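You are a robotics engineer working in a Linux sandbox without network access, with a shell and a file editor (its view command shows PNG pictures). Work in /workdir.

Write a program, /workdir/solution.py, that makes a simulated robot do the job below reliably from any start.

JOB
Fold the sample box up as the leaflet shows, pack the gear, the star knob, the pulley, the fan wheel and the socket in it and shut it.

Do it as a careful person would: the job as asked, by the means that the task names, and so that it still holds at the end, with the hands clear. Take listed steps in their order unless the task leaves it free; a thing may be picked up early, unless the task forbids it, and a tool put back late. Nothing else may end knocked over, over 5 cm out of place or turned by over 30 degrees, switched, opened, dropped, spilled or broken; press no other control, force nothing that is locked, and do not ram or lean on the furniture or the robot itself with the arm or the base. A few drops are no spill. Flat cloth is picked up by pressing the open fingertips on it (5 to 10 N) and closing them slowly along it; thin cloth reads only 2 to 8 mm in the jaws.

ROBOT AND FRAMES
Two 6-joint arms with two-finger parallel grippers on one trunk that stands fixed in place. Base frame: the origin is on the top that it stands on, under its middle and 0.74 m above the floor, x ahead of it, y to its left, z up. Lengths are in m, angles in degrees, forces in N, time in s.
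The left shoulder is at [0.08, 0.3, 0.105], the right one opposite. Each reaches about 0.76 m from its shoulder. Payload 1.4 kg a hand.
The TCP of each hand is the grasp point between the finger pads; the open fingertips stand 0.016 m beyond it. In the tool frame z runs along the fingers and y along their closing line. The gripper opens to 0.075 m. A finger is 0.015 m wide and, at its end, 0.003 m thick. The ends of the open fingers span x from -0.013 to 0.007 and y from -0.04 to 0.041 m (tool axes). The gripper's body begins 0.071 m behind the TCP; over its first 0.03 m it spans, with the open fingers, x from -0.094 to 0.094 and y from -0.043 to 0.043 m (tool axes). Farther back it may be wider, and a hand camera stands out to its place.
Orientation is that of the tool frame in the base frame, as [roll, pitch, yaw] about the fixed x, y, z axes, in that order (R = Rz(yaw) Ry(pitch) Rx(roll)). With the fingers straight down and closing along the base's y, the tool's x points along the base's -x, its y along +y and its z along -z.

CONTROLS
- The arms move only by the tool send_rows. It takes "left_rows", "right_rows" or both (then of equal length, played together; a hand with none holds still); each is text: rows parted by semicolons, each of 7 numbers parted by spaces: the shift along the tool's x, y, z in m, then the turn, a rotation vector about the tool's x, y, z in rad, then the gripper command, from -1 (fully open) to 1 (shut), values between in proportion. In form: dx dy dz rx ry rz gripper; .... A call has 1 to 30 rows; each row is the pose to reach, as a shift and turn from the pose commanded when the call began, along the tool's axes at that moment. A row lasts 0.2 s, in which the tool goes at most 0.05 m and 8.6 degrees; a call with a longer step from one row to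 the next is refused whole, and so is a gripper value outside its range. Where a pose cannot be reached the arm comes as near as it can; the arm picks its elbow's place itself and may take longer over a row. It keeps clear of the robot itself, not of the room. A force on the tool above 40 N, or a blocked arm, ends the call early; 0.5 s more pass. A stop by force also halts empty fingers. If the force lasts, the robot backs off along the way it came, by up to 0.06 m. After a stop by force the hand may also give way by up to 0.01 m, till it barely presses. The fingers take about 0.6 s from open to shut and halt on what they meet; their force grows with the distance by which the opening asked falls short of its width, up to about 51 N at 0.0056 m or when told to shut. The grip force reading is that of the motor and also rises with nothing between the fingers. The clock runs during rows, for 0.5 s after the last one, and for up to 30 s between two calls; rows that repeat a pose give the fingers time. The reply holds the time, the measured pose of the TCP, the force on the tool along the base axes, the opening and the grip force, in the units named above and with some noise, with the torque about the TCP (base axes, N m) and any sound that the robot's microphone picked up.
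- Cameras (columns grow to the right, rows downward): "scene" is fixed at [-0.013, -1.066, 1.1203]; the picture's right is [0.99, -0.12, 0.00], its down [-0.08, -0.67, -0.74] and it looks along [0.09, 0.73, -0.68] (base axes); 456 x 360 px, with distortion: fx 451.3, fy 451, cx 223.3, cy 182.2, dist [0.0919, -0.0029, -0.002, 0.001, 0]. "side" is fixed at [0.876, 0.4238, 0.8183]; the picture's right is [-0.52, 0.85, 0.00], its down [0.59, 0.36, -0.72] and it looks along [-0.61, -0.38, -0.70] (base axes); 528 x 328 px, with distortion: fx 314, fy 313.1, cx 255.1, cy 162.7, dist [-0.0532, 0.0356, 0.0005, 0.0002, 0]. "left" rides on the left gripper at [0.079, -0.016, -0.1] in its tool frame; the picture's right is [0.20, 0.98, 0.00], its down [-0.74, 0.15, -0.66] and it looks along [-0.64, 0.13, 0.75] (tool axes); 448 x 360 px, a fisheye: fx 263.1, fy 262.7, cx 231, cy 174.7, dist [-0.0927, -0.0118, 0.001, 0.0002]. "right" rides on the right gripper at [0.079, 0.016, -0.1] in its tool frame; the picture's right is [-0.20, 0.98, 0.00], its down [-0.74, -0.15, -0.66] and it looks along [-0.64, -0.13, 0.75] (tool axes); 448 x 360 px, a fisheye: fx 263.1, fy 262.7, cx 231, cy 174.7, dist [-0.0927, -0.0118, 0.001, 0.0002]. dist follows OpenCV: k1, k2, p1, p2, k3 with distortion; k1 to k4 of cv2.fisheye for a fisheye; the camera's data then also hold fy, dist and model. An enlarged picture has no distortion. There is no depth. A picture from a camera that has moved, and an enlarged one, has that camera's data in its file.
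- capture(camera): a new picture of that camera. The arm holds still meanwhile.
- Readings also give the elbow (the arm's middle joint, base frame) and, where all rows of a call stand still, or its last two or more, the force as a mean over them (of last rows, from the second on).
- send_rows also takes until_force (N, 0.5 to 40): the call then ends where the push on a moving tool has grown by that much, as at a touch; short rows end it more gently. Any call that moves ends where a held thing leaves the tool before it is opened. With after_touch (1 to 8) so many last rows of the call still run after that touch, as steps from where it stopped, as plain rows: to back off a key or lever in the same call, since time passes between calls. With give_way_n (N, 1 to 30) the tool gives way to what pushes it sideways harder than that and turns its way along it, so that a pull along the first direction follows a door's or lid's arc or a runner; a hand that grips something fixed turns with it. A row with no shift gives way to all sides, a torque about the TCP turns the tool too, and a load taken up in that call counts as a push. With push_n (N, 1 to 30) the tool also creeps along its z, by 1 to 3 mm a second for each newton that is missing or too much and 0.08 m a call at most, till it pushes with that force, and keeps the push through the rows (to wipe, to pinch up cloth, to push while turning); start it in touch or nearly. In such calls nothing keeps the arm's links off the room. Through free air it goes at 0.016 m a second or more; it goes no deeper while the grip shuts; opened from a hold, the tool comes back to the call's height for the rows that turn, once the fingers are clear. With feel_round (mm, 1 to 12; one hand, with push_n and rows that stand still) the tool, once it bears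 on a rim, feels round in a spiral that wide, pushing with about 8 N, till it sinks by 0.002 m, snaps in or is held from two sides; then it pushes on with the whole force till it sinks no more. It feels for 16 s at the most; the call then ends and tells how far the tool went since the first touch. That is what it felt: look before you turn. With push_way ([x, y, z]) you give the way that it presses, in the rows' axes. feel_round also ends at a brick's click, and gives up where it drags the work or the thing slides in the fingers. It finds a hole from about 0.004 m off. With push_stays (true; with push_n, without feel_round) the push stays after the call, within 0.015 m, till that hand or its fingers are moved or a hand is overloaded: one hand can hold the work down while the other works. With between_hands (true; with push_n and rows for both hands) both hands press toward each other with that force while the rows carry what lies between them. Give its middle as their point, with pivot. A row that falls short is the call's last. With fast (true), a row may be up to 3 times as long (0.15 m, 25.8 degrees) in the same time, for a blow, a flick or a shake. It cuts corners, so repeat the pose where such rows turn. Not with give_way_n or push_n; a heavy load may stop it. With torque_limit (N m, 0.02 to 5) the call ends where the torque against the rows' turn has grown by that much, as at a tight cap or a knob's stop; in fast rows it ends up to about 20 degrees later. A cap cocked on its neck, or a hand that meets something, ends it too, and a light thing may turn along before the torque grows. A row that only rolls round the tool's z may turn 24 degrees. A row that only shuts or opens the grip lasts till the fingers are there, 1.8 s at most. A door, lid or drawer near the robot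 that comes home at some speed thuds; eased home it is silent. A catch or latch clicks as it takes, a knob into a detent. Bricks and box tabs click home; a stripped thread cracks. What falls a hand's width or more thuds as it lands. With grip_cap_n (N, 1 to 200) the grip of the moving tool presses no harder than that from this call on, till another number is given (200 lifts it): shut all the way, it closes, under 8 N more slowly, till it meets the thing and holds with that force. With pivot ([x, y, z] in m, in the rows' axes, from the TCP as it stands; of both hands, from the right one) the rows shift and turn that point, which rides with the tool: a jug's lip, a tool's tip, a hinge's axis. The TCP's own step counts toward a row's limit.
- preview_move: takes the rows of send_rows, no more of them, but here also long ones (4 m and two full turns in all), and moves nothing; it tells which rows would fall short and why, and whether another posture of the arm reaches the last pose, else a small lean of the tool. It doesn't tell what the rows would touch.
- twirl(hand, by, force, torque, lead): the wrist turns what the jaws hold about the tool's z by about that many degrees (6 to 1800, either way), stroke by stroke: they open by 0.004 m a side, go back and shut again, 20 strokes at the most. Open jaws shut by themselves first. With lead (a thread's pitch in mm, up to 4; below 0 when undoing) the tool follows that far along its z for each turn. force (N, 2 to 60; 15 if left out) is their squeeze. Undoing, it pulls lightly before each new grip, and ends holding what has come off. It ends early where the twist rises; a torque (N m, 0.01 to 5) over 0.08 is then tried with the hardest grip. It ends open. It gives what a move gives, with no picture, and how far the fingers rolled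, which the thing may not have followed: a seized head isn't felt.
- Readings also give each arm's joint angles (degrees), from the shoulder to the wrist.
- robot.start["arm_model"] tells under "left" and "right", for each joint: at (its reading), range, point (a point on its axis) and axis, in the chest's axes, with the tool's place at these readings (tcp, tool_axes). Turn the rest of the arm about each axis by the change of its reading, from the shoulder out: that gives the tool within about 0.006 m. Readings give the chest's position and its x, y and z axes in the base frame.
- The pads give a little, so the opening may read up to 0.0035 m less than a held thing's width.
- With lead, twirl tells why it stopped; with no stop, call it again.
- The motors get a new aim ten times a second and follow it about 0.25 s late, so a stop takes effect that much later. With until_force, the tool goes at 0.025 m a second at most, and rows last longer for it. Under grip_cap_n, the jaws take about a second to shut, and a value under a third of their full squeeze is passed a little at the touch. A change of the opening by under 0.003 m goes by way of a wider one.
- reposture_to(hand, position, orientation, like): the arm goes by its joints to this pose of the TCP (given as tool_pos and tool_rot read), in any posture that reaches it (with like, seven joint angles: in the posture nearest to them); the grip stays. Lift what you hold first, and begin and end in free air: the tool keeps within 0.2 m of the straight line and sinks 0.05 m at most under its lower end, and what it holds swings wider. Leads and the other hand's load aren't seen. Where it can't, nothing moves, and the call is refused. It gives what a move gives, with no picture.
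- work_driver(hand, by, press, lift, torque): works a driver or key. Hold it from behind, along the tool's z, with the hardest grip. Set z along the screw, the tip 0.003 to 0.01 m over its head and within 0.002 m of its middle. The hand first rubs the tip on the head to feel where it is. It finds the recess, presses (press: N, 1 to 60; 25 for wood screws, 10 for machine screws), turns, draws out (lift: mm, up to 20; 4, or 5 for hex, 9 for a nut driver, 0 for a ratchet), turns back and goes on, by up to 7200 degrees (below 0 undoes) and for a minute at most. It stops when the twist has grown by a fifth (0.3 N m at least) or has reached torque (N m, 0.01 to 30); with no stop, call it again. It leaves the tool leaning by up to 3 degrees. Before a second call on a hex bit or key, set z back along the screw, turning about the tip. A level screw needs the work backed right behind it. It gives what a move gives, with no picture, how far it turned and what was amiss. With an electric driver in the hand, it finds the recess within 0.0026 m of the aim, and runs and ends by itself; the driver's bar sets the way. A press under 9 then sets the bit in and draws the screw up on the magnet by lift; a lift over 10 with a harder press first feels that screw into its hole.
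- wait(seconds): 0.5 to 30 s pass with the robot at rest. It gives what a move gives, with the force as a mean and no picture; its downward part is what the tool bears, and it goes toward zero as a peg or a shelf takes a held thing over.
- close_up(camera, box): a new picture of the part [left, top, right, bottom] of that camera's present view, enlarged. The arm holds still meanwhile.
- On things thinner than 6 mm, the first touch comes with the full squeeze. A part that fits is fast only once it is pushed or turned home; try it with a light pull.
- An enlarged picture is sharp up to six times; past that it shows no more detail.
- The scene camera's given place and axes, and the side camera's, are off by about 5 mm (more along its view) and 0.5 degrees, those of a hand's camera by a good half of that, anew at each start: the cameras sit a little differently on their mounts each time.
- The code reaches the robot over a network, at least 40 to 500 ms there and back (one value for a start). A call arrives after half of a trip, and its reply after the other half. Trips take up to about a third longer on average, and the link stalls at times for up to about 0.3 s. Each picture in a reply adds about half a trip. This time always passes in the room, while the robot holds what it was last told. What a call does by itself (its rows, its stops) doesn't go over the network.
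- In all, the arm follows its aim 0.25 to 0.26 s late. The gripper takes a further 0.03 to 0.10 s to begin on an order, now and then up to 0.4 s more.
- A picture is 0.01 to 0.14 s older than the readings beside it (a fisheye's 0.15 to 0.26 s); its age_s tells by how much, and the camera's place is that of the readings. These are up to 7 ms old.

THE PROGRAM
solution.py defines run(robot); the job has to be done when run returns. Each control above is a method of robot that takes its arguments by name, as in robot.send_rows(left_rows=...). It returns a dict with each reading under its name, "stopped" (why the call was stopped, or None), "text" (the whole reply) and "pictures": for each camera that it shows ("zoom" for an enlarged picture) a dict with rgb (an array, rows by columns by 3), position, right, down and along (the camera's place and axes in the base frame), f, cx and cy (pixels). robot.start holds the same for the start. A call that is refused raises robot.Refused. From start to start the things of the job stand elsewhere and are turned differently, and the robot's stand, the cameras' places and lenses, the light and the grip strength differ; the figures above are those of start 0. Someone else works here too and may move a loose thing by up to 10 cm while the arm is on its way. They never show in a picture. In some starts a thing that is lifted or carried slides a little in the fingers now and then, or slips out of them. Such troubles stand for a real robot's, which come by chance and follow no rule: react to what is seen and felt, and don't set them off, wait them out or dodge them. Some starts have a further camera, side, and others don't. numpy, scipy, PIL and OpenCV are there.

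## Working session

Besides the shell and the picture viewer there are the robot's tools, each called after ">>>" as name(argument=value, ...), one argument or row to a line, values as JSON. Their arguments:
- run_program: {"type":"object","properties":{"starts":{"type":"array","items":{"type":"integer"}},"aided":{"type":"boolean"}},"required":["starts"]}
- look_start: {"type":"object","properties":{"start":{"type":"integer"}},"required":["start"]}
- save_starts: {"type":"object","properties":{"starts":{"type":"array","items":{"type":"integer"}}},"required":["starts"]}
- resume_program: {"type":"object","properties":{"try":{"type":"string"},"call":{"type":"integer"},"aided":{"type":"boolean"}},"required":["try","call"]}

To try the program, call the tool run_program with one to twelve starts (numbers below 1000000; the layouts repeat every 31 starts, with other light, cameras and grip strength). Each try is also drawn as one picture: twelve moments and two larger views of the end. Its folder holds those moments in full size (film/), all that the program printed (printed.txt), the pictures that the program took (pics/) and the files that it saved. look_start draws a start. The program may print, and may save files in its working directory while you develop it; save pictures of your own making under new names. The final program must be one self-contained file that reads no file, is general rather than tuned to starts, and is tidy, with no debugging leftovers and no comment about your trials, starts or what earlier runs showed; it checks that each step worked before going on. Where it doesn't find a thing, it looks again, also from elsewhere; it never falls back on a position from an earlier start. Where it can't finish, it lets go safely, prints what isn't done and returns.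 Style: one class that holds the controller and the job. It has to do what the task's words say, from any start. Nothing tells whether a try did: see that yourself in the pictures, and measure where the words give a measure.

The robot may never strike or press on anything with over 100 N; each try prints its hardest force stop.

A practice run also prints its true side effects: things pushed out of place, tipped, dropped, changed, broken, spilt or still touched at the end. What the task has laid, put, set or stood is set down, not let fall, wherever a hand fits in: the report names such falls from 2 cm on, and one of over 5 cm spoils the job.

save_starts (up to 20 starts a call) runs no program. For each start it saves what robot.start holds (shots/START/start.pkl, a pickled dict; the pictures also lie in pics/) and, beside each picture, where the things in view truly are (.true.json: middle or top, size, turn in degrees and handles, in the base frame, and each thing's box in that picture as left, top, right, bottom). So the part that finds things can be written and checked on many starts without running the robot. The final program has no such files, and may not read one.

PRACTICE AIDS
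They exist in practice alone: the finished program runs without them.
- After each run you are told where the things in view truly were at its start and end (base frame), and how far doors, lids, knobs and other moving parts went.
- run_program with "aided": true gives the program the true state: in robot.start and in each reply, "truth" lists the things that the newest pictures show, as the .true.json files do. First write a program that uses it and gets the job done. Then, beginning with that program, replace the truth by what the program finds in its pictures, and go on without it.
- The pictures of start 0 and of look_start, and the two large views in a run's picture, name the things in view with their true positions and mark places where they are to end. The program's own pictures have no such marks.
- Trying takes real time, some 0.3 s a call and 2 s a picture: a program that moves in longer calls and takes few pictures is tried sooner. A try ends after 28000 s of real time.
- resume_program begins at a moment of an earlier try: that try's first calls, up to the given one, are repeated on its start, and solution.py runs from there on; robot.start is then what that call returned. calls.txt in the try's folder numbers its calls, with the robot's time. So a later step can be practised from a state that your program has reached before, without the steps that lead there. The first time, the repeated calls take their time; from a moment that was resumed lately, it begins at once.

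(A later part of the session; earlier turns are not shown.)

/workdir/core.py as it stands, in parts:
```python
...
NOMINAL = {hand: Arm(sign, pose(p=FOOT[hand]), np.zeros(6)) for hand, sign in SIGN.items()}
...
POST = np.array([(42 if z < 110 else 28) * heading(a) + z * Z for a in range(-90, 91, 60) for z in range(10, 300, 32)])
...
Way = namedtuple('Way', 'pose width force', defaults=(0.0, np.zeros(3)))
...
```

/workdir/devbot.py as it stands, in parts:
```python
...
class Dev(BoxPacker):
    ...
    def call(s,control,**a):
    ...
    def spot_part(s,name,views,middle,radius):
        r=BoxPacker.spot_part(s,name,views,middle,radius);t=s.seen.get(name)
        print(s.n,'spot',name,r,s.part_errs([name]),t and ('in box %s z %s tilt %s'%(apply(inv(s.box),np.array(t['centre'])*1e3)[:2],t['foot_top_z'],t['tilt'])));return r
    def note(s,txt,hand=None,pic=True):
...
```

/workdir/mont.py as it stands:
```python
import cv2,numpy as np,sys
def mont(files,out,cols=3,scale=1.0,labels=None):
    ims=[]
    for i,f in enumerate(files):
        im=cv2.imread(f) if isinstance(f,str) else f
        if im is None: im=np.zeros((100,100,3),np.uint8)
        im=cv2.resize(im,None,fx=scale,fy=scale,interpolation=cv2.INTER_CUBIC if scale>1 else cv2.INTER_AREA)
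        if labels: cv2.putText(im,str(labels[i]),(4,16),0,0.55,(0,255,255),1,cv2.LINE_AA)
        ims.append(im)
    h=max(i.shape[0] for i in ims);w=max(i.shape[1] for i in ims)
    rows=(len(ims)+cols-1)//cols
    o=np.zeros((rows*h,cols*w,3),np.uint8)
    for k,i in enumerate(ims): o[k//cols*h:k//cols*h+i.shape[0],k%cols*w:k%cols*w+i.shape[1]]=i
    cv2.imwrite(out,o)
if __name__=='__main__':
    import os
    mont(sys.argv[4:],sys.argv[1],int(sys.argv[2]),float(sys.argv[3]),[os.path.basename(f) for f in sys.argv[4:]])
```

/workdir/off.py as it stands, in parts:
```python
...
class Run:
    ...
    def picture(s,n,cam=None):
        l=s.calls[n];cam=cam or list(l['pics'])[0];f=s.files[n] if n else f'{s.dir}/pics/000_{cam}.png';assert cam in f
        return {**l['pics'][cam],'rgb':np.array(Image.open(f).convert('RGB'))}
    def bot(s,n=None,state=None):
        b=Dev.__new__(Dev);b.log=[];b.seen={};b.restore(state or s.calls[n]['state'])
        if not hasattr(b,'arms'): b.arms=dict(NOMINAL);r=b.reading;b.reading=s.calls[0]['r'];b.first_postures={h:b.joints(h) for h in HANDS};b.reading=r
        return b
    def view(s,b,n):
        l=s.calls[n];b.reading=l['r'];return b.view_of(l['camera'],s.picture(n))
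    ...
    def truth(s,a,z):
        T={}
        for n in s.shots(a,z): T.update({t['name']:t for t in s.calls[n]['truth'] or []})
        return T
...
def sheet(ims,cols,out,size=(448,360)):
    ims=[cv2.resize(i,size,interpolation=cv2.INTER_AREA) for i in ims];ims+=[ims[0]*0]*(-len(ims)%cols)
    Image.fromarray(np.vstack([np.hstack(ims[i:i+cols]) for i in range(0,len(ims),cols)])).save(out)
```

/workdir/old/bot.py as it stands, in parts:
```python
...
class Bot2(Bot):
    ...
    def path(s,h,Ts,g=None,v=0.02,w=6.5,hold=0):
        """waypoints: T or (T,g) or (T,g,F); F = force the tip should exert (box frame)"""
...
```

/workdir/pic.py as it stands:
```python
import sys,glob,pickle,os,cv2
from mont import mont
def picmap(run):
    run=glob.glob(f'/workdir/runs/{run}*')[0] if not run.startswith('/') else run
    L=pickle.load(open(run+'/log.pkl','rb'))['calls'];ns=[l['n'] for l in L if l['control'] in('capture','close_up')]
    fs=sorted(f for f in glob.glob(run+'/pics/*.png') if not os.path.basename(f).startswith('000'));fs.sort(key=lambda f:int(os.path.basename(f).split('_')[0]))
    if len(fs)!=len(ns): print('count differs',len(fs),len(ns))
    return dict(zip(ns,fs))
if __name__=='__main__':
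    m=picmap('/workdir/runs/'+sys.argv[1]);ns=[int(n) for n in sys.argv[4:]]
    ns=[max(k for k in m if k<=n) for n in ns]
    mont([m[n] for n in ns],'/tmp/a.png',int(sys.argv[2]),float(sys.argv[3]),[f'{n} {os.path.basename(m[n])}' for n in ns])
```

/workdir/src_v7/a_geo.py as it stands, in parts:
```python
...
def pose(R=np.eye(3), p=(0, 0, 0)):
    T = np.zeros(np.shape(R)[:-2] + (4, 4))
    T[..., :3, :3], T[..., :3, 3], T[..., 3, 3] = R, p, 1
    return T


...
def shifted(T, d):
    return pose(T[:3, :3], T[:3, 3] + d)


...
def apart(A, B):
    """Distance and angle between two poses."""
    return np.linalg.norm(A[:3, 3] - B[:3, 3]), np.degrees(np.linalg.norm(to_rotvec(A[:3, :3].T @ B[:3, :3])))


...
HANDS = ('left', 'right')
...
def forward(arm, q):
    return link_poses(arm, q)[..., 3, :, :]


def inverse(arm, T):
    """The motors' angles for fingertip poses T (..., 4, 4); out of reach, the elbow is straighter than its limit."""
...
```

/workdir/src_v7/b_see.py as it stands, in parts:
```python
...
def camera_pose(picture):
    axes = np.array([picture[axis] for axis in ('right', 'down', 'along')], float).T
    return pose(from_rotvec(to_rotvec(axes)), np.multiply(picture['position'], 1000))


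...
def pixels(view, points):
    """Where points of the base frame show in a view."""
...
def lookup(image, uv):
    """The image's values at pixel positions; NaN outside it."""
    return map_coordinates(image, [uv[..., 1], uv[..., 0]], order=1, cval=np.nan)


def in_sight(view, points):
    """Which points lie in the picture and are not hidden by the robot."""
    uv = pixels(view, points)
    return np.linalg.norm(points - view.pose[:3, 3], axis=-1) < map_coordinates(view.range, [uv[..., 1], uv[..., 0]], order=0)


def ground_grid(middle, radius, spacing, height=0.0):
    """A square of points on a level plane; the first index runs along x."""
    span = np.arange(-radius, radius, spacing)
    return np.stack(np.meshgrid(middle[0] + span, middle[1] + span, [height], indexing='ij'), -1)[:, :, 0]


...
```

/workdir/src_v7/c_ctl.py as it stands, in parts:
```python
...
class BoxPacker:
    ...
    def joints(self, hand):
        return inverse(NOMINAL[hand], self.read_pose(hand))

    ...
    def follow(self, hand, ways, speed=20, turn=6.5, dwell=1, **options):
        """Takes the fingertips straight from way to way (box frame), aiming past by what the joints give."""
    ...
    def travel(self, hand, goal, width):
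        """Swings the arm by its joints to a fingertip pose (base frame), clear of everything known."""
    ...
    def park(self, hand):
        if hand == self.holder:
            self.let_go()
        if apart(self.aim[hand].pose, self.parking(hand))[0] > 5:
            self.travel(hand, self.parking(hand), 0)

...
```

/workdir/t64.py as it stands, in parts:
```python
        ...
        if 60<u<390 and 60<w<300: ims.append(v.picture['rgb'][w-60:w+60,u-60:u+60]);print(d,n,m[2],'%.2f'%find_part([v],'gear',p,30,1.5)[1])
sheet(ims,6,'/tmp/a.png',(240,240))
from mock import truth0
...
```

```bash
cd /workdir; cat off.py; ls runs | tail -40 | tr '\n' ' '; grep -h " spot " runs/059_*/dev.txt | python3 -c "
import sys,re,collections,numpy as np
d=collections.defaultdict(list)
for l in sys.stdin:
    m=re.match(r'\d+ spot (.*) (True|False) \w+ \[(\S+) (\S+)\]',l)
    if m: d[m[1],m[2]].append(round(np.hypot(float(m[3]),float(m[4]))))
for k,v in d.items(): print(k,sorted(v))
"; grep -n "PART_HEIGHT\|^SPOTS" src/a_geo.py; cat t65.py | head -40
```

```text
"offline access to a logged run"
from devbot import *
import glob
from PIL import Image
class Run:
    def __init__(s,name):
        s.dir=f'/workdir/runs/{name}';L=pickle.load(open(s.dir+'/log.pkl','rb'));s.calls={l['n']:l for l in L['calls']};s.looks=L['looks']
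        fs=sorted((f for f in glob.glob(s.dir+'/pics/*.png') if '/000_' not in f),key=lambda f:int(os.path.basename(f).split('_')[0]));ns=[n for n,l in s.calls.items() if n and l['pics']];s.files=dict(zip(ns[::-1],fs[::-1]))
    def picture(s,n,cam=None):
        l=s.calls[n];cam=cam or list(l['pics'])[0];f=s.files[n] if n else f'{s.dir}/pics/000_{cam}.png';assert cam in f
        return {**l['pics'][cam],'rgb':np.array(Image.open(f).convert('RGB'))}
    def bot(s,n=None,state=None):
        b=Dev.__new__(Dev);b.log=[];b.seen={};b.restore(state or s.calls[n]['state'])
        if not hasattr(b,'arms'): b.arms=dict(NOMINAL);r=b.reading;b.reading=s.calls[0]['r'];b.first_postures={h:b.joints(h) for h in HANDS};b.reading=r
        return b
    def view(s,b,n):
        l=s.calls[n];b.reading=l['r'];return b.view_of(l['camera'],s.picture(n))
    def shots(s,a,z): return [n for n in range(a+1,z+1) if s.calls[n]['control'] in('capture','close_up')]
    def truth(s,a,z):
        T={}
        for n in s.shots(a,z): T.update({t['name']:t for t in s.calls[n]['truth'] or []})
        return T
def draw(view,poses,scale=2,reach=4,img=None):
    im=cv2.resize(view.picture['rgb'] if img is None else img,None,fx=scale,fy=scale,interpolation=cv2.INTER_CUBIC)
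    dark=cv2.resize(np.uint8(view.range<np.inf),None,fx=scale,fy=scale,interpolation=cv2.INTER_NEAREST)>0;im[dark]=im[dark]*.7+(0,0,40)
    e=visible_edges(view,poses);m,c=find_edges(view,e,reach)
    for p,k,o,d in zip(pixels(view,e.points),c,e.outer,m):
        cv2.circle(im,tuple(int(x) for x in (p+.5)*scale-.5),1,((0,255,0) if o else (0,255,255)) if k>.5 and abs(d)<2.2 else (255,0,0) if o else (255,0,255),-1)
    return im
def sheet(ims,cols,out,size=(448,360)):
    ims=[cv2.resize(i,size,interpolation=cv2.INTER_AREA) for i in ims];ims+=[ims[0]*0]*(-len(ims)%cols)
    Image.fromarray(np.vstack([np.hstack(ims[i:i+cols]) for i in range(0,len(ims),cols)])).save(out)
055_start3 055_start4 055_start9 055_start94 056_start0 056_start10 056_start108 056_start118 056_start13 056_start16 056_start17 056_start19 056_start23 056_start30 056_start6 056_start8 058_start0 058_start13 058_start20 058_start21 058_start22 058_start23 058_start24 058_start25 058_start27 058_start29 058_start30 058_start7 059_start0 059_start12 059_start13 059_start18 059_start2 059_start21 059_start23 059_start26 059_start28 059_start29 059_start5 059_start7 ('gear', 'True') [0, 0, 0, 1, 1, 1, 1, 2, 2, 2, 2, 2, 2, 2, 2, 3, 3, 3, 4, 4, 4, 4, 4, 4, 5, 5, 6, 6]
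('star knob', 'True') [0, 1, 1, 1, 1, 1, 1, 1, 1, 1, 1, 1, 1, 2, 2, 2, 2, 2, 2, 3, 3, 3, 3, 4, 5, 5, 6, 6, 8, 9, 9, 15, 17, 25, 26, 33]
('pulley', 'True') [0, 1, 1, 1, 1, 1, 1, 1, 2, 2, 2, 2, 2, 2, 2, 2, 3, 3, 3, 4, 4, 4, 4, 5, 6, 7]
('fan wheel', 'True') [0, 1, 1, 1, 1, 1, 1, 1, 1, 2, 2, 2, 2, 2, 2, 2, 3, 3, 3, 3, 3, 4, 4, 10]
('socket', 'True') [0, 1, 1, 1, 2, 2, 2, 2, 2, 2, 3, 3, 3, 3, 3, 3, 3, 3, 3, 4, 4, 4, 5, 5, 6, 9, 15]
('star knob', 'False') [4, 4, 4, 15, 15, 26, 26]
300:SPOTS = {'gear': (-46, 33), 'star knob': (46, 33), 'pulley': (-46, -29), 'fan wheel': (46, -29), 'socket': (0, 2)}
301:PART_HEIGHT, BOARD_HEIGHT = 18.0, 8.0
from off import *
import re
E=[]
for d in sorted(glob.glob('runs/05[5-8]_*')):
    L=open(d+'/dev.txt').read().split('\n');R=Run(d[5:])
    for l in L:
        m=re.match(r'(\d+) spot gear (True) .*z \[(\S+),',l)
        if not m: continue
        n=int(m[1]);t=R.truth(n-1,n).get('gear')
        if not t: continue
        b=R.bot(n);v=R.view(b,n);p=np.r_[np.array(t['centre'][:2])*1e3,float(m[3])*1e3]
        if not in_sight(v,p[None])[0] or np.linalg.norm(p-v.pose[:3,3])>330: continue
        part,c=find_part([v],'gear',p,30,1.5,b.within_table);q=find_bore([v],part.place);pt,ct=find_part([v],'teeth',p,30,1.5,b.within_table)
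        hand=R.calls[n]['camera']
        print(d[5:],n,m[3],'%.2f'%c,(part.place-p)[:2],(q-p)[:2],'same' if (q==part.place).all() else '','teeth %.2f'%ct,(pt.place-p)[:2],(find_bore([v],pt.place)-p)[:2]);E.append([np.linalg.norm(x-p) for x in (part.place,q)])
print(np.percentile(E,[50,90,100],axis=0))
```

```bash
cd /workdir; cat > t70.py <<'EOF'
from off import *
import re
S=[]
for d in sorted(glob.glob('runs/05[5-9]_*')):
    L=open(d+'/dev.txt').read().split('\n');R=Run(d[5:])
    for l in L:
        m=re.match(r'(\d+) spot (star knob|gear|pulley) ',l)
        if not m: continue
        n=int(m[1])
        if R.calls[n]['control'] not in('capture','close_up') or R.calls[n]['camera'] not in HANDS: continue
        t=R.truth(n-1,n).get('star knob')
        if not t: continue
        try: b=R.bot(n);v=R.view(b,n)
        except Exception as e: continue
        p=np.r_[np.array(t['centre'][:2])*1e3,t['foot_top_z'][0]*1e3]
        if not in_sight(v,(p+18*Z)[None])[0] or np.linalg.norm(p-v.pose[:3,3])>420: continue
        S.append((d[5:],n,m[2],v._replace(picture={k:x for k,x in v.picture.items() if k!='rgb'}|dict(rgb=v.picture['rgb']),card=None),p,dict(outward=b.outward,edge=b.edge,board=b.board)))
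print(len(S));pickle.dump(S,open('/tmp/knob.pkl','wb'))
ims=[]
for r,n,w,v,p,_ in [s for s in S if s[2]=='star knob'][::2][:48]:
    g=ground_grid(p,32,0.5,p[2]+18);im=np.uint8(np.nan_to_num(np.stack([lookup(np.float32(v.picture['rgb'][...,c]),pixels(v,g)) for c in range(3)],-1)))
    im=np.uint8(255*(im/255)**.6);cv2.putText(im,f'{r[2:3]}/{r[9:]} {n}',(0,10),0,.35,(255,255,0));ims.append(im)
sheet(ims,8,'/tmp/a.png',(128,128))
EOF
time python3 t70.py
```

```text
160
real	0m9.819s
user	0m7.330s
sys	0m2.020s
```

View /tmp/a.png

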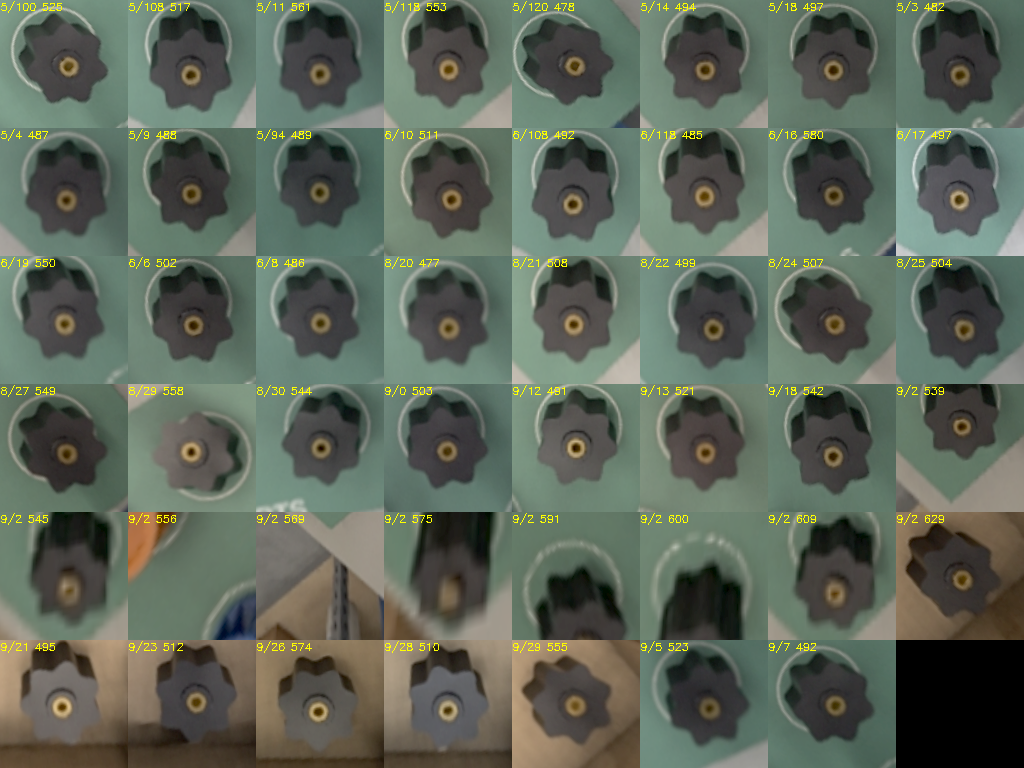

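```bash
cd /workdir; cat > t71.py <<'EOF'
from off import *
R=Run('059_start2')
for n in (539,545,554,556,569,575,584,591,600,609,616):
    b=R.bot(n);v=R.view(b,n);l=R.calls[n];h=l['camera'];C=camera_pose(v.picture);t=R.truth(n-1,n)['star knob']
    p=np.r_[np.array(t['centre'][:2])*1e3,26]
    print(n,h,'cam diff %.0f mm %.1f deg'%apart(C,v.pose),'q',np.degrees(b.joints(h)),'read',l['r'][h+'_joint angles'],'px',pixels(v,p[None])[0],pixels(v._replace(pose=C),p[None])[0],t.get('box'),p,'tip',(b.box@b.tip(h))[:3,3],v.picture.get('age_s'),R.files[n][-14:])
EOF
python3 t71.py; sed -n '/^def inverse/,/^def joint_room/p' src/a_geo.py; grep "offsets\|survey\|calib" runs/059_start2/dev.txt | cut -c1-300
```

```text
539 left cam diff 13 mm 6.1 deg q [9.2 58 29 78 92 4.7] read [9.2, 57.8, 0.0, 29.1, 77.3, 91.8, 4.7] px [232 91] [225 101] None [570 215 26] tip [568 218 68] 0.191 s/589_left.png
545 left cam diff 12 mm 7.0 deg q [7.8 1.3 95 64 89 -1.6] read [7.8, 1.2, 0.0, 94.8, 63.6, 88.9, -1.6] px [210 124] [206 151] None [570 215 26] tip [382 251 158] 0.188 s/595_left.png
554 left cam diff 13 mm 6.4 deg q [8.2 54 35 75 82 -16.7] read [8.2, 54.5, 0.0, 34.8, 75.0, 82.3, -16.7] px [242 92] [237 107] None [570 215 26] tip [563 213 72] 0.181 s/605_left.png
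556 left cam diff 13 mm 7.3 deg q [9.4 13.3 82 64 89 -46] read [9.5, 13.3, 0.0, 82.1, 64.3, 89.3, -45.6] px [236 103] [248 128] None [570 215 26] tip [450 261 158] 0.172 s/607_left.png
569 left cam diff 13 mm 6.1 deg q [8.9 57 31 77 88 -3.3] read [8.9, 56.9, 0.0, 30.4, 76.9, 88.4, -3.3] px [235 91] [229 101] None [570 215 26] tip [566 216 71] 0.19 s/620_left.png
575 left cam diff 11 mm 7.0 deg q [7.4 -15.9 121 43 89 -1.9] read [7.3, -16.0, 0.0, 120.5, 43.0, 88.6, -1.9] px [210 114] [206 145] None [570 215 26] tip [357 256 131] 0.165 s/626_left.png
584 left cam diff 13 mm 6.3 deg q [10.5 53 37 75 96 14.9] read [10.5, 53.1, 0.0, 37.2, 74.5, 95.9, 14.9] px [234 99] [227 110] None [570 215 26] tip [558 213 71] 0.189 s/635_left.png
591 left cam diff 12 mm 7.0 deg q [8.3 15.0 82 63 88 42] read [8.3, 15.1, 0.0, 81.9, 63.2, 88.5, 42.3] px [206 107] [188 125] None [577 217 26] tip [448 206 149] 0.168 s/643_left.png
600 left cam diff 11 mm 7.0 deg q [8.5 4.2 104 40 89 -1.3] read [8.5, 4.2, 0.0, 103.7, 40.0, 89.1, -1.2] px [224 94] [218 123] None [577 217 26] tip [445 237 126] 0.171 s/652_left.png
609 left cam diff 12 mm 6.7 deg q [8.6 24 68 68 89 -1.2] read [8.6, 23.6, 0.0, 68.5, 68.2, 89.3, -1.2] px [224 92] [219 114] None [577 217 26] tip [474 233 151] 0.176 s/661_left.png
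616 left cam diff 10 mm 6.6 deg q [6.0 41 63 49 76 -19.5] read [6.0, 40.5, 0.0, 63.5, 48.9, 76.3, -19.4] px [242 74] [239 98] None [577 217 26] tip [578 216 73] 0.181 s/668_left.png
def inverse(arm, T):
    """The motors' angles for fingertip poses T (..., 4, 4); out of reach, the elbow is straighter than its limit."""
    T = inv(arm.foot) @ T
    x, y, z = np.moveaxis(T[..., :3, :3] @ WRIST + T[..., :3, 3], -1, 0)
    swing = np.arctan2(y, x)
    M = spin(2, -swing) @ T[..., :3, :3] @ FLIP
    pitch = (np.arctan2(M[..., 0, 2], M[..., 2, 2]) + 1.4 * np.pi) % (2 * np.pi) - 0.4 * np.pi
    out = np.hypot(x, y) - WRIST_LINK * np.sin(pitch) - SHOULDER[0]
    up = z - WRIST_LINK * np.cos(pitch) - SHOULDER[2]
    stretch = (out ** 2 + up ** 2 - UPPER_ARM ** 2 - FOREARM ** 2) / (2 * UPPER_ARM * FOREARM)
    elbow = np.arccos(np.clip(stretch, -1, 1))
    q2 = np.arctan2(out, up) - np.arctan2(FOREARM * np.sin(elbow), UPPER_ARM + FOREARM * np.cos(elbow))
    q3 = elbow + BEND
    return np.stack([-arm.sign * swing, q2, q3, pitch - q2 - q3,
                     np.pi / 2 - arm.sign * np.arcsin(np.clip(M[..., 1, 2], -1, 1)),
                     arm.sign * np.arctan2(M[..., 1, 0], M[..., 1, 1])], -1) - arm.offsets


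def joint_room(q):
42 calibration 20 [2.1 4.0 1.5 1.6 24 1.7 1.7 1.0 1.3 1.9 0.7 1.1 1.0 0.9 1.6 1.5 1.5 2.0 2.3 2.1 2.2] prior 5.1 1.7 
survey box [1.3 -1.4] -0.0  edge -45 326 at [231 63] 39 ['scene', 'side']
  offsets (array([-0.2, 0.6, -0.5, -6.0, 0.1, 1.4]), array([-25, 1.2, -0.0])) (array([-0.2, 0.2, 0.1, 1.4, -1.0, -4.1]), array([7.5, -0.0, -2.9]))
== MARK 46 survey t=84 cpu=8
```

```bash
cd /workdir; cat > t71.py <<'EOF'
from off import *
R=Run('059_start2')
for n in range(536,620):
    l=R.calls[n];t={t['name']:t for t in l['truth'] or []}.get('star knob') if l.get('truth') else None
    r=l['r']
    print(n,l['control'],l.get('camera'),'t %.1f'%r['time'],np.array(r['left_joint angles']),r['left_ft_force'],r['left_moment'],t and {k:v for k,v in t.items() if 'box' in k or 'pix' in k})
    if n>586: break
print(t)
EOF
python3 t71.py | cut -c1-200; python3 pic.py 059_start2 4 0.8 567 568 569 571 573 575 591 600
```

```text
536 send_rows None t 926.2 [9.2 58 0.0 29 77 92 4.7] [10.2, -1.7, 1.5] [-0.01, 0.06, 0.03] None
537 close_up scene t 926.2 [9.2 58 0.0 29 77 92 4.7] [10.2, -1.7, 1.5] [-0.01, 0.06, 0.03] {}
538 close_up side t 926.2 [9.2 58 0.0 29 77 92 4.7] [10.2, -1.7, 1.5] [-0.01, 0.06, 0.03] {}
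539 capture left t 926.2 [9.2 58 0.0 29 77 92 4.7] [10.2, -1.7, 1.5] [-0.01, 0.06, 0.03] {}
540 send_rows None t 929.1 [9.0 16.2 0.0 78 65 89 -1.5] [-5.1, 1.0, -3.1] [-0.04, -0.01, 0.02] None
541 capture left t 929.1 [9.0 16.2 0.0 78 65 89 -1.5] [-5.1, 1.0, -3.1] [-0.04, -0.01, 0.02] {}
542 send_rows None t 933.2 [9.0 16.6 0.0 77 66 89 -1.5] [-5.3, 1.0, -2.9] [-0.01, -0.09, 0.05] None
543 capture right t 933.2 [9.0 16.6 0.0 77 66 89 -1.5] [-5.3, 1.0, -2.9] [-0.01, -0.09, 0.05] {}
544 send_rows None t 934.9 [7.8 1.2 0.0 95 64 89 -1.6] [2.3, -1.0, 0.5] [0.0, -0.07, 0.02] None
545 capture left t 934.9 [7.8 1.2 0.0 95 64 89 -1.6] [2.3, -1.0, 0.5] [0.0, -0.07, 0.02] {}
546 close_up scene t 934.9 [7.8 1.2 0.0 95 64 89 -1.6] [2.3, -1.0, 0.5] [0.0, -0.07, 0.02] {}
547 close_up side t 934.9 [7.8 1.2 0.0 95 64 89 -1.6] [2.3, -1.0, 0.5] [0.0, -0.07, 0.02] {}
548 capture right t 934.9 [7.8 1.2 0.0 95 64 89 -1.6] [2.3, -1.0, 0.5] [0.0, -0.07, 0.02] {}
549 send_rows None t 938.2 [-13.0 -1.5 0.0 99 69 90 0.7] [1.9, 0.4, 1.0] [-0.01, -0.02, 0.02] None
550 send_rows None t 942.0 [-13.0 -1.5 0.0 99 69 90 0.7] [0.9, 0.5, 0.2] [0.05, 0.0, 0.04] None
551 send_rows None t 945.1 [8.2 54 0.0 35 75 82 -16.7] [8.1, -1.1, 3.3] [0.07, 0.01, -0.02] None
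552 close_up scene t 945.1 [8.2 54 0.0 35 75 82 -16.7] [8.1, -1.1, 3.3] [0.07, 0.01, -0.02] {}
553 close_up side t 945.1 [8.2 54 0.0 35 75 82 -16.7] [8.1, -1.1, 3.3] [0.07, 0.01, -0.02] {}
554 capture left t 945.1 [8.2 54 0.0 35 75 82 -16.7] [8.1, -1.1, 3.3] [0.07, 0.01, -0.02] {}
555 send_rows None t 948.3 [9.5 13.3 0.0 82 64 89 -46] [-3.4, 1.2, -2.8] [-0.06, -0.06, 0.04] None
556 capture left t 948.3 [9.5 13.3 0.0 82 64 89 -46] [-3.4, 1.2, -2.8] [-0.06, -0.06, 0.04] {}
557 send_rows None t 952.4 [9.4 13.3 0.0 82 65 89 -46] [-1.6, 0.3, -0.7] [-0.05, -0.06, 0.04] None
558 capture right t 952.4 [9.4 13.3 0.0 82 65 89 -46] [-1.6, 0.3, -0.7] [-0.05, -0.06, 0.04] {}
559 send_rows None t 954.9 [7.6 1.3 0.0 95 64 89 -2.1] [2.8, -0.8, 2.0] [0.04, 0.01, -0.02] None
560 capture left t 954.9 [7.6 1.3 0.0 95 64 89 -2.1] [2.8, -0.8, 2.0] [0.04, 0.01, -0.02] {}
561 close_up scene t 954.9 [7.6 1.3 0.0 95 64 89 -2.1] [2.8, -0.8, 2.0] [0.04, 0.01, -0.02] {}
562 close_up side t 954.9 [7.6 1.3 0.0 95 64 89 -2.1] [2.8, -0.8, 2.0] [0.04, 0.01, -0.02] {}
563 capture right t 954.9 [7.6 1.3 0.0 95 64 89 -2.1] [2.8, -0.8, 2.0] [0.04, 0.01, -0.02] {}
564 send_rows None t 958.3 [-13.0 -2.2 0.0 100 69 90 0.4] [0.9, -0.1, -1.1] [0.03, -0.01, 0.02] None
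565 send_rows None t 962.0 [-13.1 -2.1 0.0 100 69 90 0.4] [-0.3, -0.2, -0.8] [-0.02, -0.02, 0.0] None
566 send_rows None t 965.0 [8.9 57 0.0 30 77 88 -3.3] [10.4, -2.0, 2.1] [0.03, 0.08, 0.01] None
567 close_up scene t 965.0 [8.9 57 0.0 30 77 88 -3.3] [10.4, -2.0, 2.1] [0.03, 0.08, 0.01] {}
568 close_up side t 965.0 [8.9 57 0.0 30 77 88 -3.3] [10.4, -2.0, 2.1] [0.03, 0.08, 0.01] {}
569 capture left t 965.0 [8.9 57 0.0 30 77 88 -3.3] [10.4, -2.0, 2.1] [0.03, 0.08, 0.01] {}
570 send_rows None t 968.1 [8.2 0.3 0.0 107 40 88 -1.9] [-4.7, 0.4, -2.0] [-0.03, -0.07, 0.03] None
571 capture left t 968.1 [8.2 0.3 0.0 107 40 88 -1.9] [-4.7, 0.4, -2.0] [-0.03, -0.07, 0.03] {}
572 send_rows None t 972.2 [8.1 0.7 0.0 106 40 88 -1.9] [-3.8, 0.5, -2.0] [0.01, -0.09, 0.05] None
573 capture right t 972.2 [8.1 0.7 0.0 106 40 88 -1.9] [-3.8, 0.5, -2.0] [0.01, -0.09, 0.05] {}
574 send_rows None t 974.0 [7.3 -16.0 0.0 120 43 89 -1.9] [3.4, 0.6, 1.6] [-0.04, -0.07, 0.0] None
575 capture left t 974.0 [7.3 -16.0 0.0 120 43 89 -1.9] [3.4, 0.6, 1.6] [-0.04, -0.07, 0.0] {}
576 close_up scene t 974.0 [7.3 -16.0 0.0 120 43 89 -1.9] [3.4, 0.6, 1.6] [-0.04, -0.07, 0.0] {}
577 close_up side t 974.0 [7.3 -16.0 0.0 120 43 89 -1.9] [3.4, 0.6, 1.6] [-0.04, -0.07, 0.0] {}
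578 capture right t 974.0 [7.3 -16.0 0.0 120 43 89 -1.9] [3.4, 0.6, 1.6] [-0.04, -0.07, 0.0] {}
579 send_rows None t 977.5 [-13.4 -2.3 0.0 100 68 90 0.5] [-2.2, -0.7, -1.0] [0.0, -0.03, -0.02] None
580 send_rows None t 981.3 [-13.4 -2.2 0.0 100 68 90 0.5] [-1.3, -0.6, -1.1] [-0.02, 0.0, 0.07] None
581 send_rows None t 984.5 [10.5 53 0.0 37 74 96 14.9] [9.3, -2.0, 2.3] [0.01, 0.06, -0.03] None
582 close_up scene t 984.5 [10.5 53 0.0 37 74 96 14.9] [9.3, -2.0, 2.3] [0.01, 0.06, -0.03] {}
583 close_up side t 984.5 [10.5 53 0.0 37 74 96 14.9] [9.3, -2.0, 2.3] [0.01, 0.06, -0.03] {}
584 capture left t 984.5 [10.5 53 0.0 37 74 96 14.9] [9.3, -2.0, 2.3] [0.01, 0.06, -0.03] {}
585 send_rows None t 987.8 [10.4 48 0.0 60 56 96 14.9] [-7.1, 0.8, -1.1] [-0.01, 0.01, 0.0] None
586 send_rows None t 993.3 [10.4 48 0.0 61 55 96 14.9] [0.2, -0.3, 0.0] [0.01, -0.03, -0.02] None
587 close_up side t 993.3 [10.4 48 0.0 61 55 96 14.9] [0.2, -0.3, 0.0] [0.01, -0.03, -0.02] {}
{'name': 'star knob', 'centre': [0.577, 0.217, 0.017], 'size': [0.038, 0.038, 0.018], 'yaw': 54.0, 'tilt': 0, 'foot_top_z': [0.008, 0.026]}
```

View /tmp/a.png

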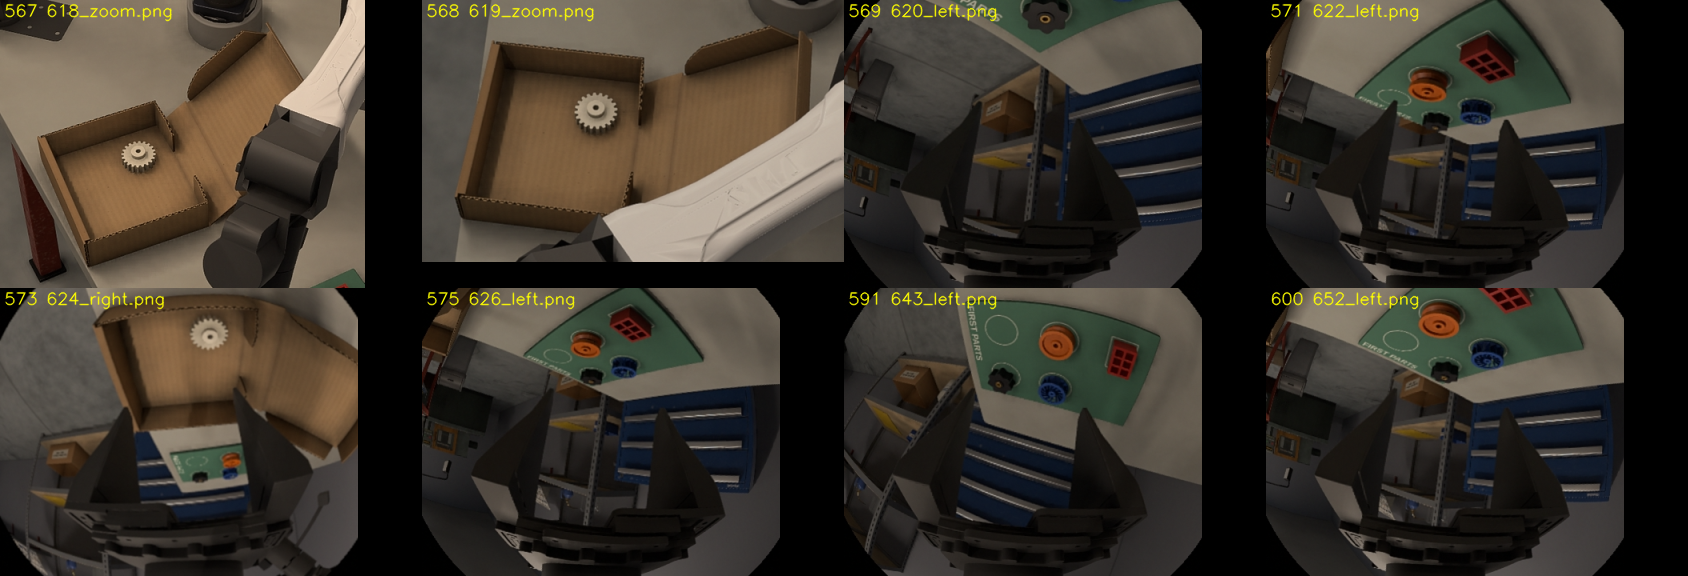

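```bash
cd /workdir; cp solution.py sol_dropper.py; cat > solution.py <<'EOF'
import sys;sys.path.insert(0,'/workdir')
from devbot import *
def run(robot):
    b=BoxPacker(robot);b.note=lambda *a:None;b.obstacles=lambda *a,**k:POST
    def blob(p):
        v=p['rgb'].astype(float);m=(v[...,2]>v[...,1]*1.5+5)&(v[...,2]>v[...,0]*2);m[135:]=0
        g=cv2.cvtColor(p['rgb'],cv2.COLOR_RGB2GRAY).astype(np.float32)[20:130,120:340]
        if not hasattr(b,'ref'): b.ref=g
        return np.round(cv2.phaseCorrelate(b.ref,g)[0],1)
    def shots(tag):
        out=[]
        for k in range(6):
            p=robot.capture(camera='left')['pictures']['left'];out.append(blob(p))
            if k==3: b.call('wait',seconds=1)
        print(tag,b.reading['time'],b.reading['left_joint angles'],b.reading['left_ft_force'],*out)
    q=np.radians([8.9,57,30.4,76.9,88.4,-3.3]);goal=forward(NOMINAL['left'],q)
    for k in range(3):
        b.park('left');b.travel('left',goal,66);shots('fast')
    b.park('left');b.travel('left',shifted(goal,-30*X+20*Z),66);b.follow('left',[Way(goal,66)],speed=6);shots('slow')
    b.follow('left',[Way(shifted(goal,20*Z),66),Way(goal,66)],speed=6);shots('updown')
    b.park('left')
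EOF
```

```text
(no output)
```

>>> run_program(
  starts=[2],
  aided=true,
)

```text
start 2: the program crashed; ended at 20 s after 19 calls; force stops 0; side effects: none; picture: runs/060_start2/film.png
truly, at the start (base frame, m): sample box middle [0.229, 0.063, 0.002], turned 39.0 degrees; gear middle [0.513, 0.158, 0.017], turned 45.0 degrees; sample box inside top [0.227, 0.065, 0.003], turned 39.0 degrees; star knob middle [0.57, 0.215, 0.017], turned 45.0 degrees; pulley middle [0.458, 0.213, 0.017], turned 45.0 degrees; fan wheel middle [0.514, 0.27, 0.017], turned 45.0 degrees; socket middle [0.403, 0.268, 0.017], turned 45.0 degrees; sample board middle [0.49, 0.237, 0.004], turned 45.0 degrees; sample box right back ear middle [0.251, 0.209, 0.002], turned to 0.0 degrees (shut 90.0, open 0.0); sample box right side middle [0.313, 0.132, 0.002], turned to 0.0 degrees (shut 90.0, open 0.0); sample box right lid wing middle [0.182, 0.278, 0.002], turned to 0.0 degrees (shut 90.0, open 0.0); sample box right front ear middle [0.377, 0.053, 0.002], turned to -0.0 degrees (shut 90.0, open 0.0); sample box inner wall middle [0.323, -0.054, 0.002], turned to 0.0 degrees (shut 90.0, open 0.0); sample box back wall middle [0.166, 0.141, 0.002], turned to -0.0 degrees (shut 90.0, open 0.0); sample box wall top middle [0.307, -0.034, 0.002], turned to -0.0 degrees (shut 90.0, open 0.0); sample box left front ear middle [0.208, -0.084, 0.002], turned to -0.0 degrees (shut 90.0, open 0.0)
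truly, at the end (base frame, m): sample box middle [0.229, 0.063, 0.002], turned 39.0 degrees; gear middle [0.513, 0.158, 0.017], turned 45.0 degrees; sample box inside top [0.227, 0.065, 0.003], turned 39.0 degrees; star knob middle [0.57, 0.215, 0.017], turned 45.0 degrees; pulley middle [0.458, 0.213, 0.017], turned 45.0 degrees; fan wheel middle [0.514, 0.27, 0.017], turned 45.0 degrees; socket middle [0.403, 0.268, 0.017], turned 45.0 degrees; sample box right lid wing middle [0.182, 0.278, 0.002], turned to 0.0 degrees (shut 90.0, open 0.0); sample box right back ear middle [0.251, 0.209, 0.002], turned to 0.0 degrees (shut 90.0, open 0.0); sample box right side middle [0.313, 0.132, 0.002], turned to 0.0 degrees (shut 90.0, open 0.0); sample box lid middle [0.107, 0.214, 0.002], turned to 0.0 degrees (shut 90.0, open 0.0); sample board middle [0.49, 0.237, 0.004], turned 45.0 degrees; sample box lid flap middle [0.05, 0.283, 0.002], turned to 0.0 degrees (shut 90.0, open 0.0); sample box back wall middle [0.166, 0.141, 0.002], turned to -0.0 degrees (shut 90.0, open 0.0); sample box inner wall middle [0.323, -0.054, 0.002], turned to 0.0 degrees (shut 90.0, open 0.0); sample box wall top middle [0.307, -0.034, 0.002], turned to -0.0 degrees (shut 90.0, open 0.0)
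truly, parts that move: sample box right back ear turns from 90 (shut) to 0 (open) degrees: 0 at the start, 0 to 0 on the way, 0 at the end; sample box right side turns from 90 (shut) to 0 (open) degrees: 0 at the start, 0 to 0 on the way, 0 at the end; sample box right lid wing turns from 90 (shut) to 0 (open) degrees: 0 at the start, 0 to 0 on the way, 0 at the end; sample box right front ear turns from 90 (shut) to 0 (open) degrees: -0 at the start, -0 to -0 on the way, -0 at the end; sample box inner wall turns from 90 (shut) to 0 (open) degrees: 0 at the start, 0 to 0 on the way, 0 at the end; sample box back wall turns from 90 (shut) to 0 (open) degrees: -0 at the start, -0 to -0 on the way, -0 at the end; sample box wall top turns from 90 (shut) to 0 (open) degrees: -0 at the start, -0 to -0 on the way, -0 at the end; sample box left front ear turns from 90 (shut) to 0 (open) degrees: -0 at the start, -0 to -0 on the way, -0 at the end
fast 7.1 [9.1, 54.4, 0.0, 36.0, 74.8, 88.4, -2.9] [10.5, -1.5, 1.9] [0.5 0.0] [-1.6 6.0] [0.4 -0.1] [1.1 -0.1] [0.5 0.1] [0.5 0.2]
fast 15.8 [9.1, 58.6, 0.0, 27.7, 78.4, 88.6, -2.9] [8.2, -1.5, 0.7] [0.4 -0.3] [1.0 -0.1] [1.2 -0.1] [1.3 0.3] [0.6 -0.6] [0.4 -0.7]
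Traceback (most recent call last):
  File "solution.py", line 18, in run
    b.park('left');b.travel('left',goal,66);shots('fast')
    ~~~~~~^^^^^^^^
  File "/workdir/core.py", line 961, in park
    self.travel(hand, self.parking(hand), 0)
    ~~~~~~~~~~~^^^^^^^^^^^^^^^^^^^^^^^^^^^^^
  File "/workdir/core.py", line 952, in travel
    self.send(hand, rows + rows[-1:], grip_cap_n=CARRY_GRIP if self.load else 200)
    ~~~~~~~~~^^^^^^^^^^^^^^^^^^^^^^^^^^^^^^^^^^^^^^^^^^^^^^^^^^^^^^^^^^^^^^^^^^^^^
  File "/workdir/core.py", line 827, in send
    raise Trouble(f'the {hand} arm was stopped: {stop or "out of reach"}')
RuntimeError: the left arm was stopped: stopped in row 9 (left hand): the arm was blocked; the commanded pose is now the measured one
```

```bash
cd /workdir; ls runs/060_start2/pics; cat runs/060_start2/calls.txt | cut -c1-200 | tail -22; python3 - <<'EOF'
import glob
from mont import mont
fs=sorted(glob.glob('/workdir/runs/060_start2/pics/*_left.png'))[1:]
mont(fs,'/tmp/a.png',6,0.62,[f[-12:] for f in fs])
EOF
```

```text
000_left.json
000_left.png
000_right.json
000_right.png
000_scene.json
000_scene.png
000_side.json
000_side.png
003_left.json
003_left.png
004_left.json
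004_left.png
005_left.json
005_left.png
007_left.json
007_left.png
009_left.json
009_left.png
010_left.json
010_left.png
014_left.json
014_left.png
015_left.json
015_left.png
016_left.json
016_left.png
017_left.json
017_left.png
020_left.json
020_left.png
021_left.json
021_left.png
1 1.7 s send_rows
2 4.2 s send_rows
3 4.5 s capture
4 4.8 s capture
5 5.0 s capture
6 5.3 s capture
7 7.1 s wait
8 7.3 s capture
9 7.6 s capture
10 10.2 s send_rows
11 12.8 s send_rows
12 13.0 s capture
13 13.3 s capture
14 13.6 s capture
15 14.0 s capture
16 15.8 s wait
17 16.0 s capture
18 16.3 s capture
19 19.5 s send_rows
```

View /tmp/a.png

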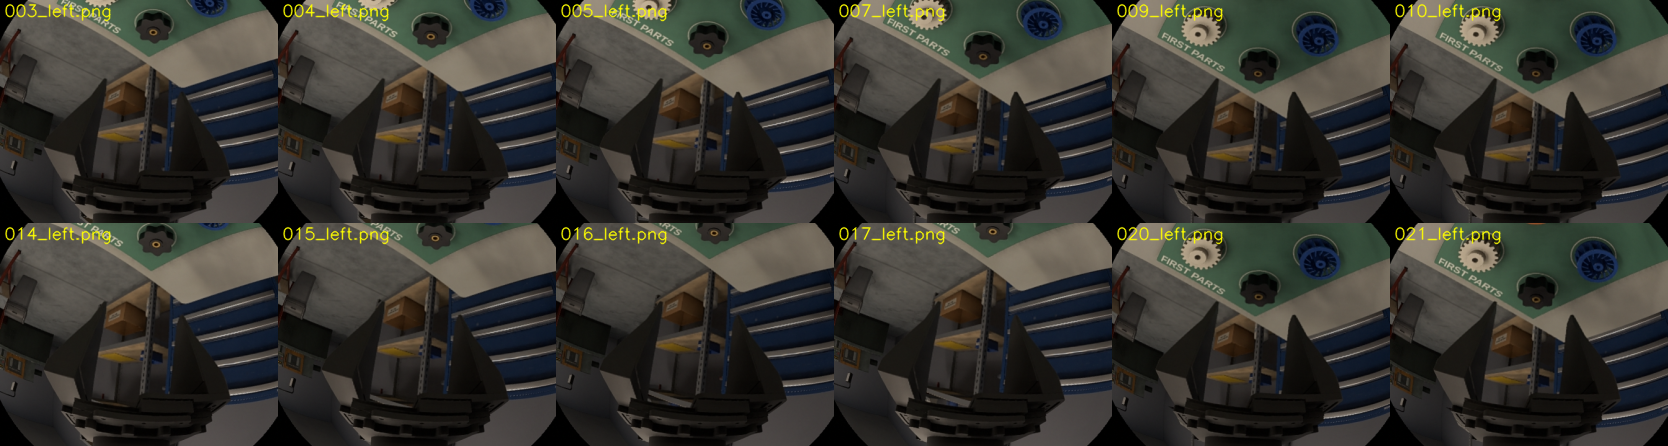

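```bash
cd /workdir; python3 - <<'EOF'
import glob,json
for f in sorted(glob.glob('/workdir/runs/060_start2/pics/*_left.json'))[1:]:
    d=json.load(open(f));print(f[-13:],{k:v for k,v in d.items() if k in('position','along','age_s','time')})
print(d.keys())
EOF
sed -n '/^def joint_room/,/^def /p;/^LIMITS/p;/^BEND/p;/^STIFFNESS/p;/UPPER_ARM,/p' src/a_geo.py | head -20
python3 - <<'EOF'
import sys;sys.path.insert(0,'/workdir')
from off import *
import collections
rows=[]
for d in sorted(glob.glob('runs/05[89]_*')):
    R=Run(d[5:])
    for n,l in R.calls.items():
        if l['control']=='send_rows' and 'state' in l and n>50:
            st=pickle.loads(l['state'])
            for h in HANDS:
                q=l['r'][h+'_joint angles']
                if q[3]<42 and not st['aim'][h].force.any():
                    c=np.degrees(inverse(NOMINAL[h],st['commanded'][h]));rows.append((q[3],c[2],d[5:],n,h,q[1]-c[1],q[3]-c[2],q[4]-c[3]))
for r in sorted(rows)[::max(1,len(rows)//40)]: print('%.0f %.0f %s %d %s %.1f %.1f %.1f'%r)
print(len(rows))
EOF
```

```text
003_left.json {'position': [0.4491, 0.2269, 0.152], 'along': [0.8199, -0.05, -0.5703], 'age_s': 0.177}
004_left.json {'position': [0.4503, 0.2268, 0.1514], 'along': [0.8255, -0.0513, -0.5622], 'age_s': 0.179}
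005_left.json {'position': [0.4504, 0.2267, 0.1513], 'along': [0.8259, -0.0514, -0.5615], 'age_s': 0.18}
007_left.json {'position': [0.4504, 0.2267, 0.1514], 'along': [0.8261, -0.0515, -0.5612], 'age_s': 0.172}
009_left.json {'position': [0.4502, 0.2266, 0.1505], 'along': [0.8237, -0.051, -0.5648], 'age_s': 0.171}
010_left.json {'position': [0.4502, 0.2266, 0.1505], 'along': [0.8237, -0.051, -0.5648], 'age_s': 0.172}
014_left.json {'position': [0.4552, 0.2255, 0.1496], 'along': [0.8169, -0.0491, -0.5746], 'age_s': 0.164}
015_left.json {'position': [0.4551, 0.2255, 0.1496], 'along': [0.8166, -0.049, -0.5751], 'age_s': 0.165}
016_left.json {'position': [0.455, 0.2255, 0.1518], 'along': [0.8205, -0.0497, -0.5695], 'age_s': 0.19}
017_left.json {'position': [0.4562, 0.2257, 0.151], 'along': [0.8243, -0.0503, -0.5639], 'age_s': 0.185}
020_left.json {'position': [0.4568, 0.2252, 0.15], 'along': [0.8258, -0.0504, -0.5617], 'age_s': 0.178}
021_left.json {'position': [0.4568, 0.2252, 0.15], 'along': [0.8258, -0.0504, -0.5618], 'age_s': 0.179}
dict_keys(['position', 'right', 'down', 'along', 'f', 'cx', 'cy', 'fy', 'dist', 'model', 'age_s'])
LIMITS = np.radians([[-148, 173], [-38, 118], [26, 175], [-88, 88], [2, 178], [-118, 118]])
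STIFFNESS = np.array([100, 270, 270, 20, 20, 15]) * 1000.0
UPPER_ARM, FOREARM, BEND, WRIST_LINK = 264.0, np.hypot(245, 60), np.arctan2(60, 245), 74.0
def joint_room(q):
    return np.minimum(q - LIMITS[:, 0], LIMITS[:, 1] - q).min(-1)


def give(arm, q, force):
29 33 059_start2 536 left 2.3 -4.2 3.4
30 37 059_start2 566 left 3.6 -7.1 5.1
34 34 058_start20 162 left 0.3 -0.6 0.5
34 34 058_start20 163 left 0.3 -0.6 0.5
34 34 058_start20 158 left 0.1 -0.2 0.4
35 36 059_start18 191 left 0.3 -0.9 0.7
35 36 059_start18 186 left 0.3 -0.8 0.7
35 36 059_start18 190 left 0.3 -0.8 0.7
35 38 059_start2 551 left 1.5 -3.2 2.4
35 35 059_start5 159 left -0.0 -0.6 0.3
35 35 059_start5 163 left 0.1 -0.6 0.3
35 35 059_start5 164 left 0.1 -0.6 0.3
36 35 058_start27 187 left -0.5 1.0 -0.7
36 35 058_start27 182 left -0.6 1.4 -1.0
36 35 058_start27 186 left -0.6 1.5 -1.0
37 36 058_start25 159 left -0.6 0.8 -0.5
37 36 058_start25 163 left -0.6 1.0 -0.5
37 36 058_start25 164 left -0.6 1.0 -0.5
37 39 059_start2 581 left 0.4 -1.3 2.1
39 40 058_start30 265 right 1.1 -0.6 1.2
39 40 058_start13 169 left 0.2 -0.5 0.4
39 40 058_start13 170 left 0.2 -0.5 0.4
39 37 058_start29 224 left -0.1 1.8 -1.0
39 37 058_start29 228 left -0.1 1.8 -1.1
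39 37 058_start29 229 left -0.1 1.8 -1.0
39 40 058_start13 165 left 0.1 -0.4 0.4
40 39 058_start24 179 left -0.2 0.4 -0.2
40 39 058_start24 183 left -0.1 0.4 -0.2
40 39 058_start24 184 left -0.2 0.4 -0.2
40 43 059_start29 214 left 1.0 -2.6 1.3
40 43 059_start29 209 left 1.0 -2.5 1.3
40 43 059_start29 213 left 1.0 -2.5 1.3
41 38 059_start2 175 left -1.1 2.8 -1.5
41 41 058_start27 175 left -0.2 -0.0 -0.1
41 38 059_start2 179 left -1.1 2.9 -1.5
41 38 059_start2 180 left -1.2 2.9 -1.5
41 42 058_start0 176 left 0.6 -1.0 0.2
41 42 058_start0 177 left 0.6 -1.0 0.2
42 42 058_start0 172 left 0.6 -0.9 0.2
42 40 059_start21 164 left -0.8 1.6 -0.8
42 40 059_start21 165 left -0.8 1.6 -0.8
42 40 059_start21 160 left -0.9 1.7 -0.8
42
```

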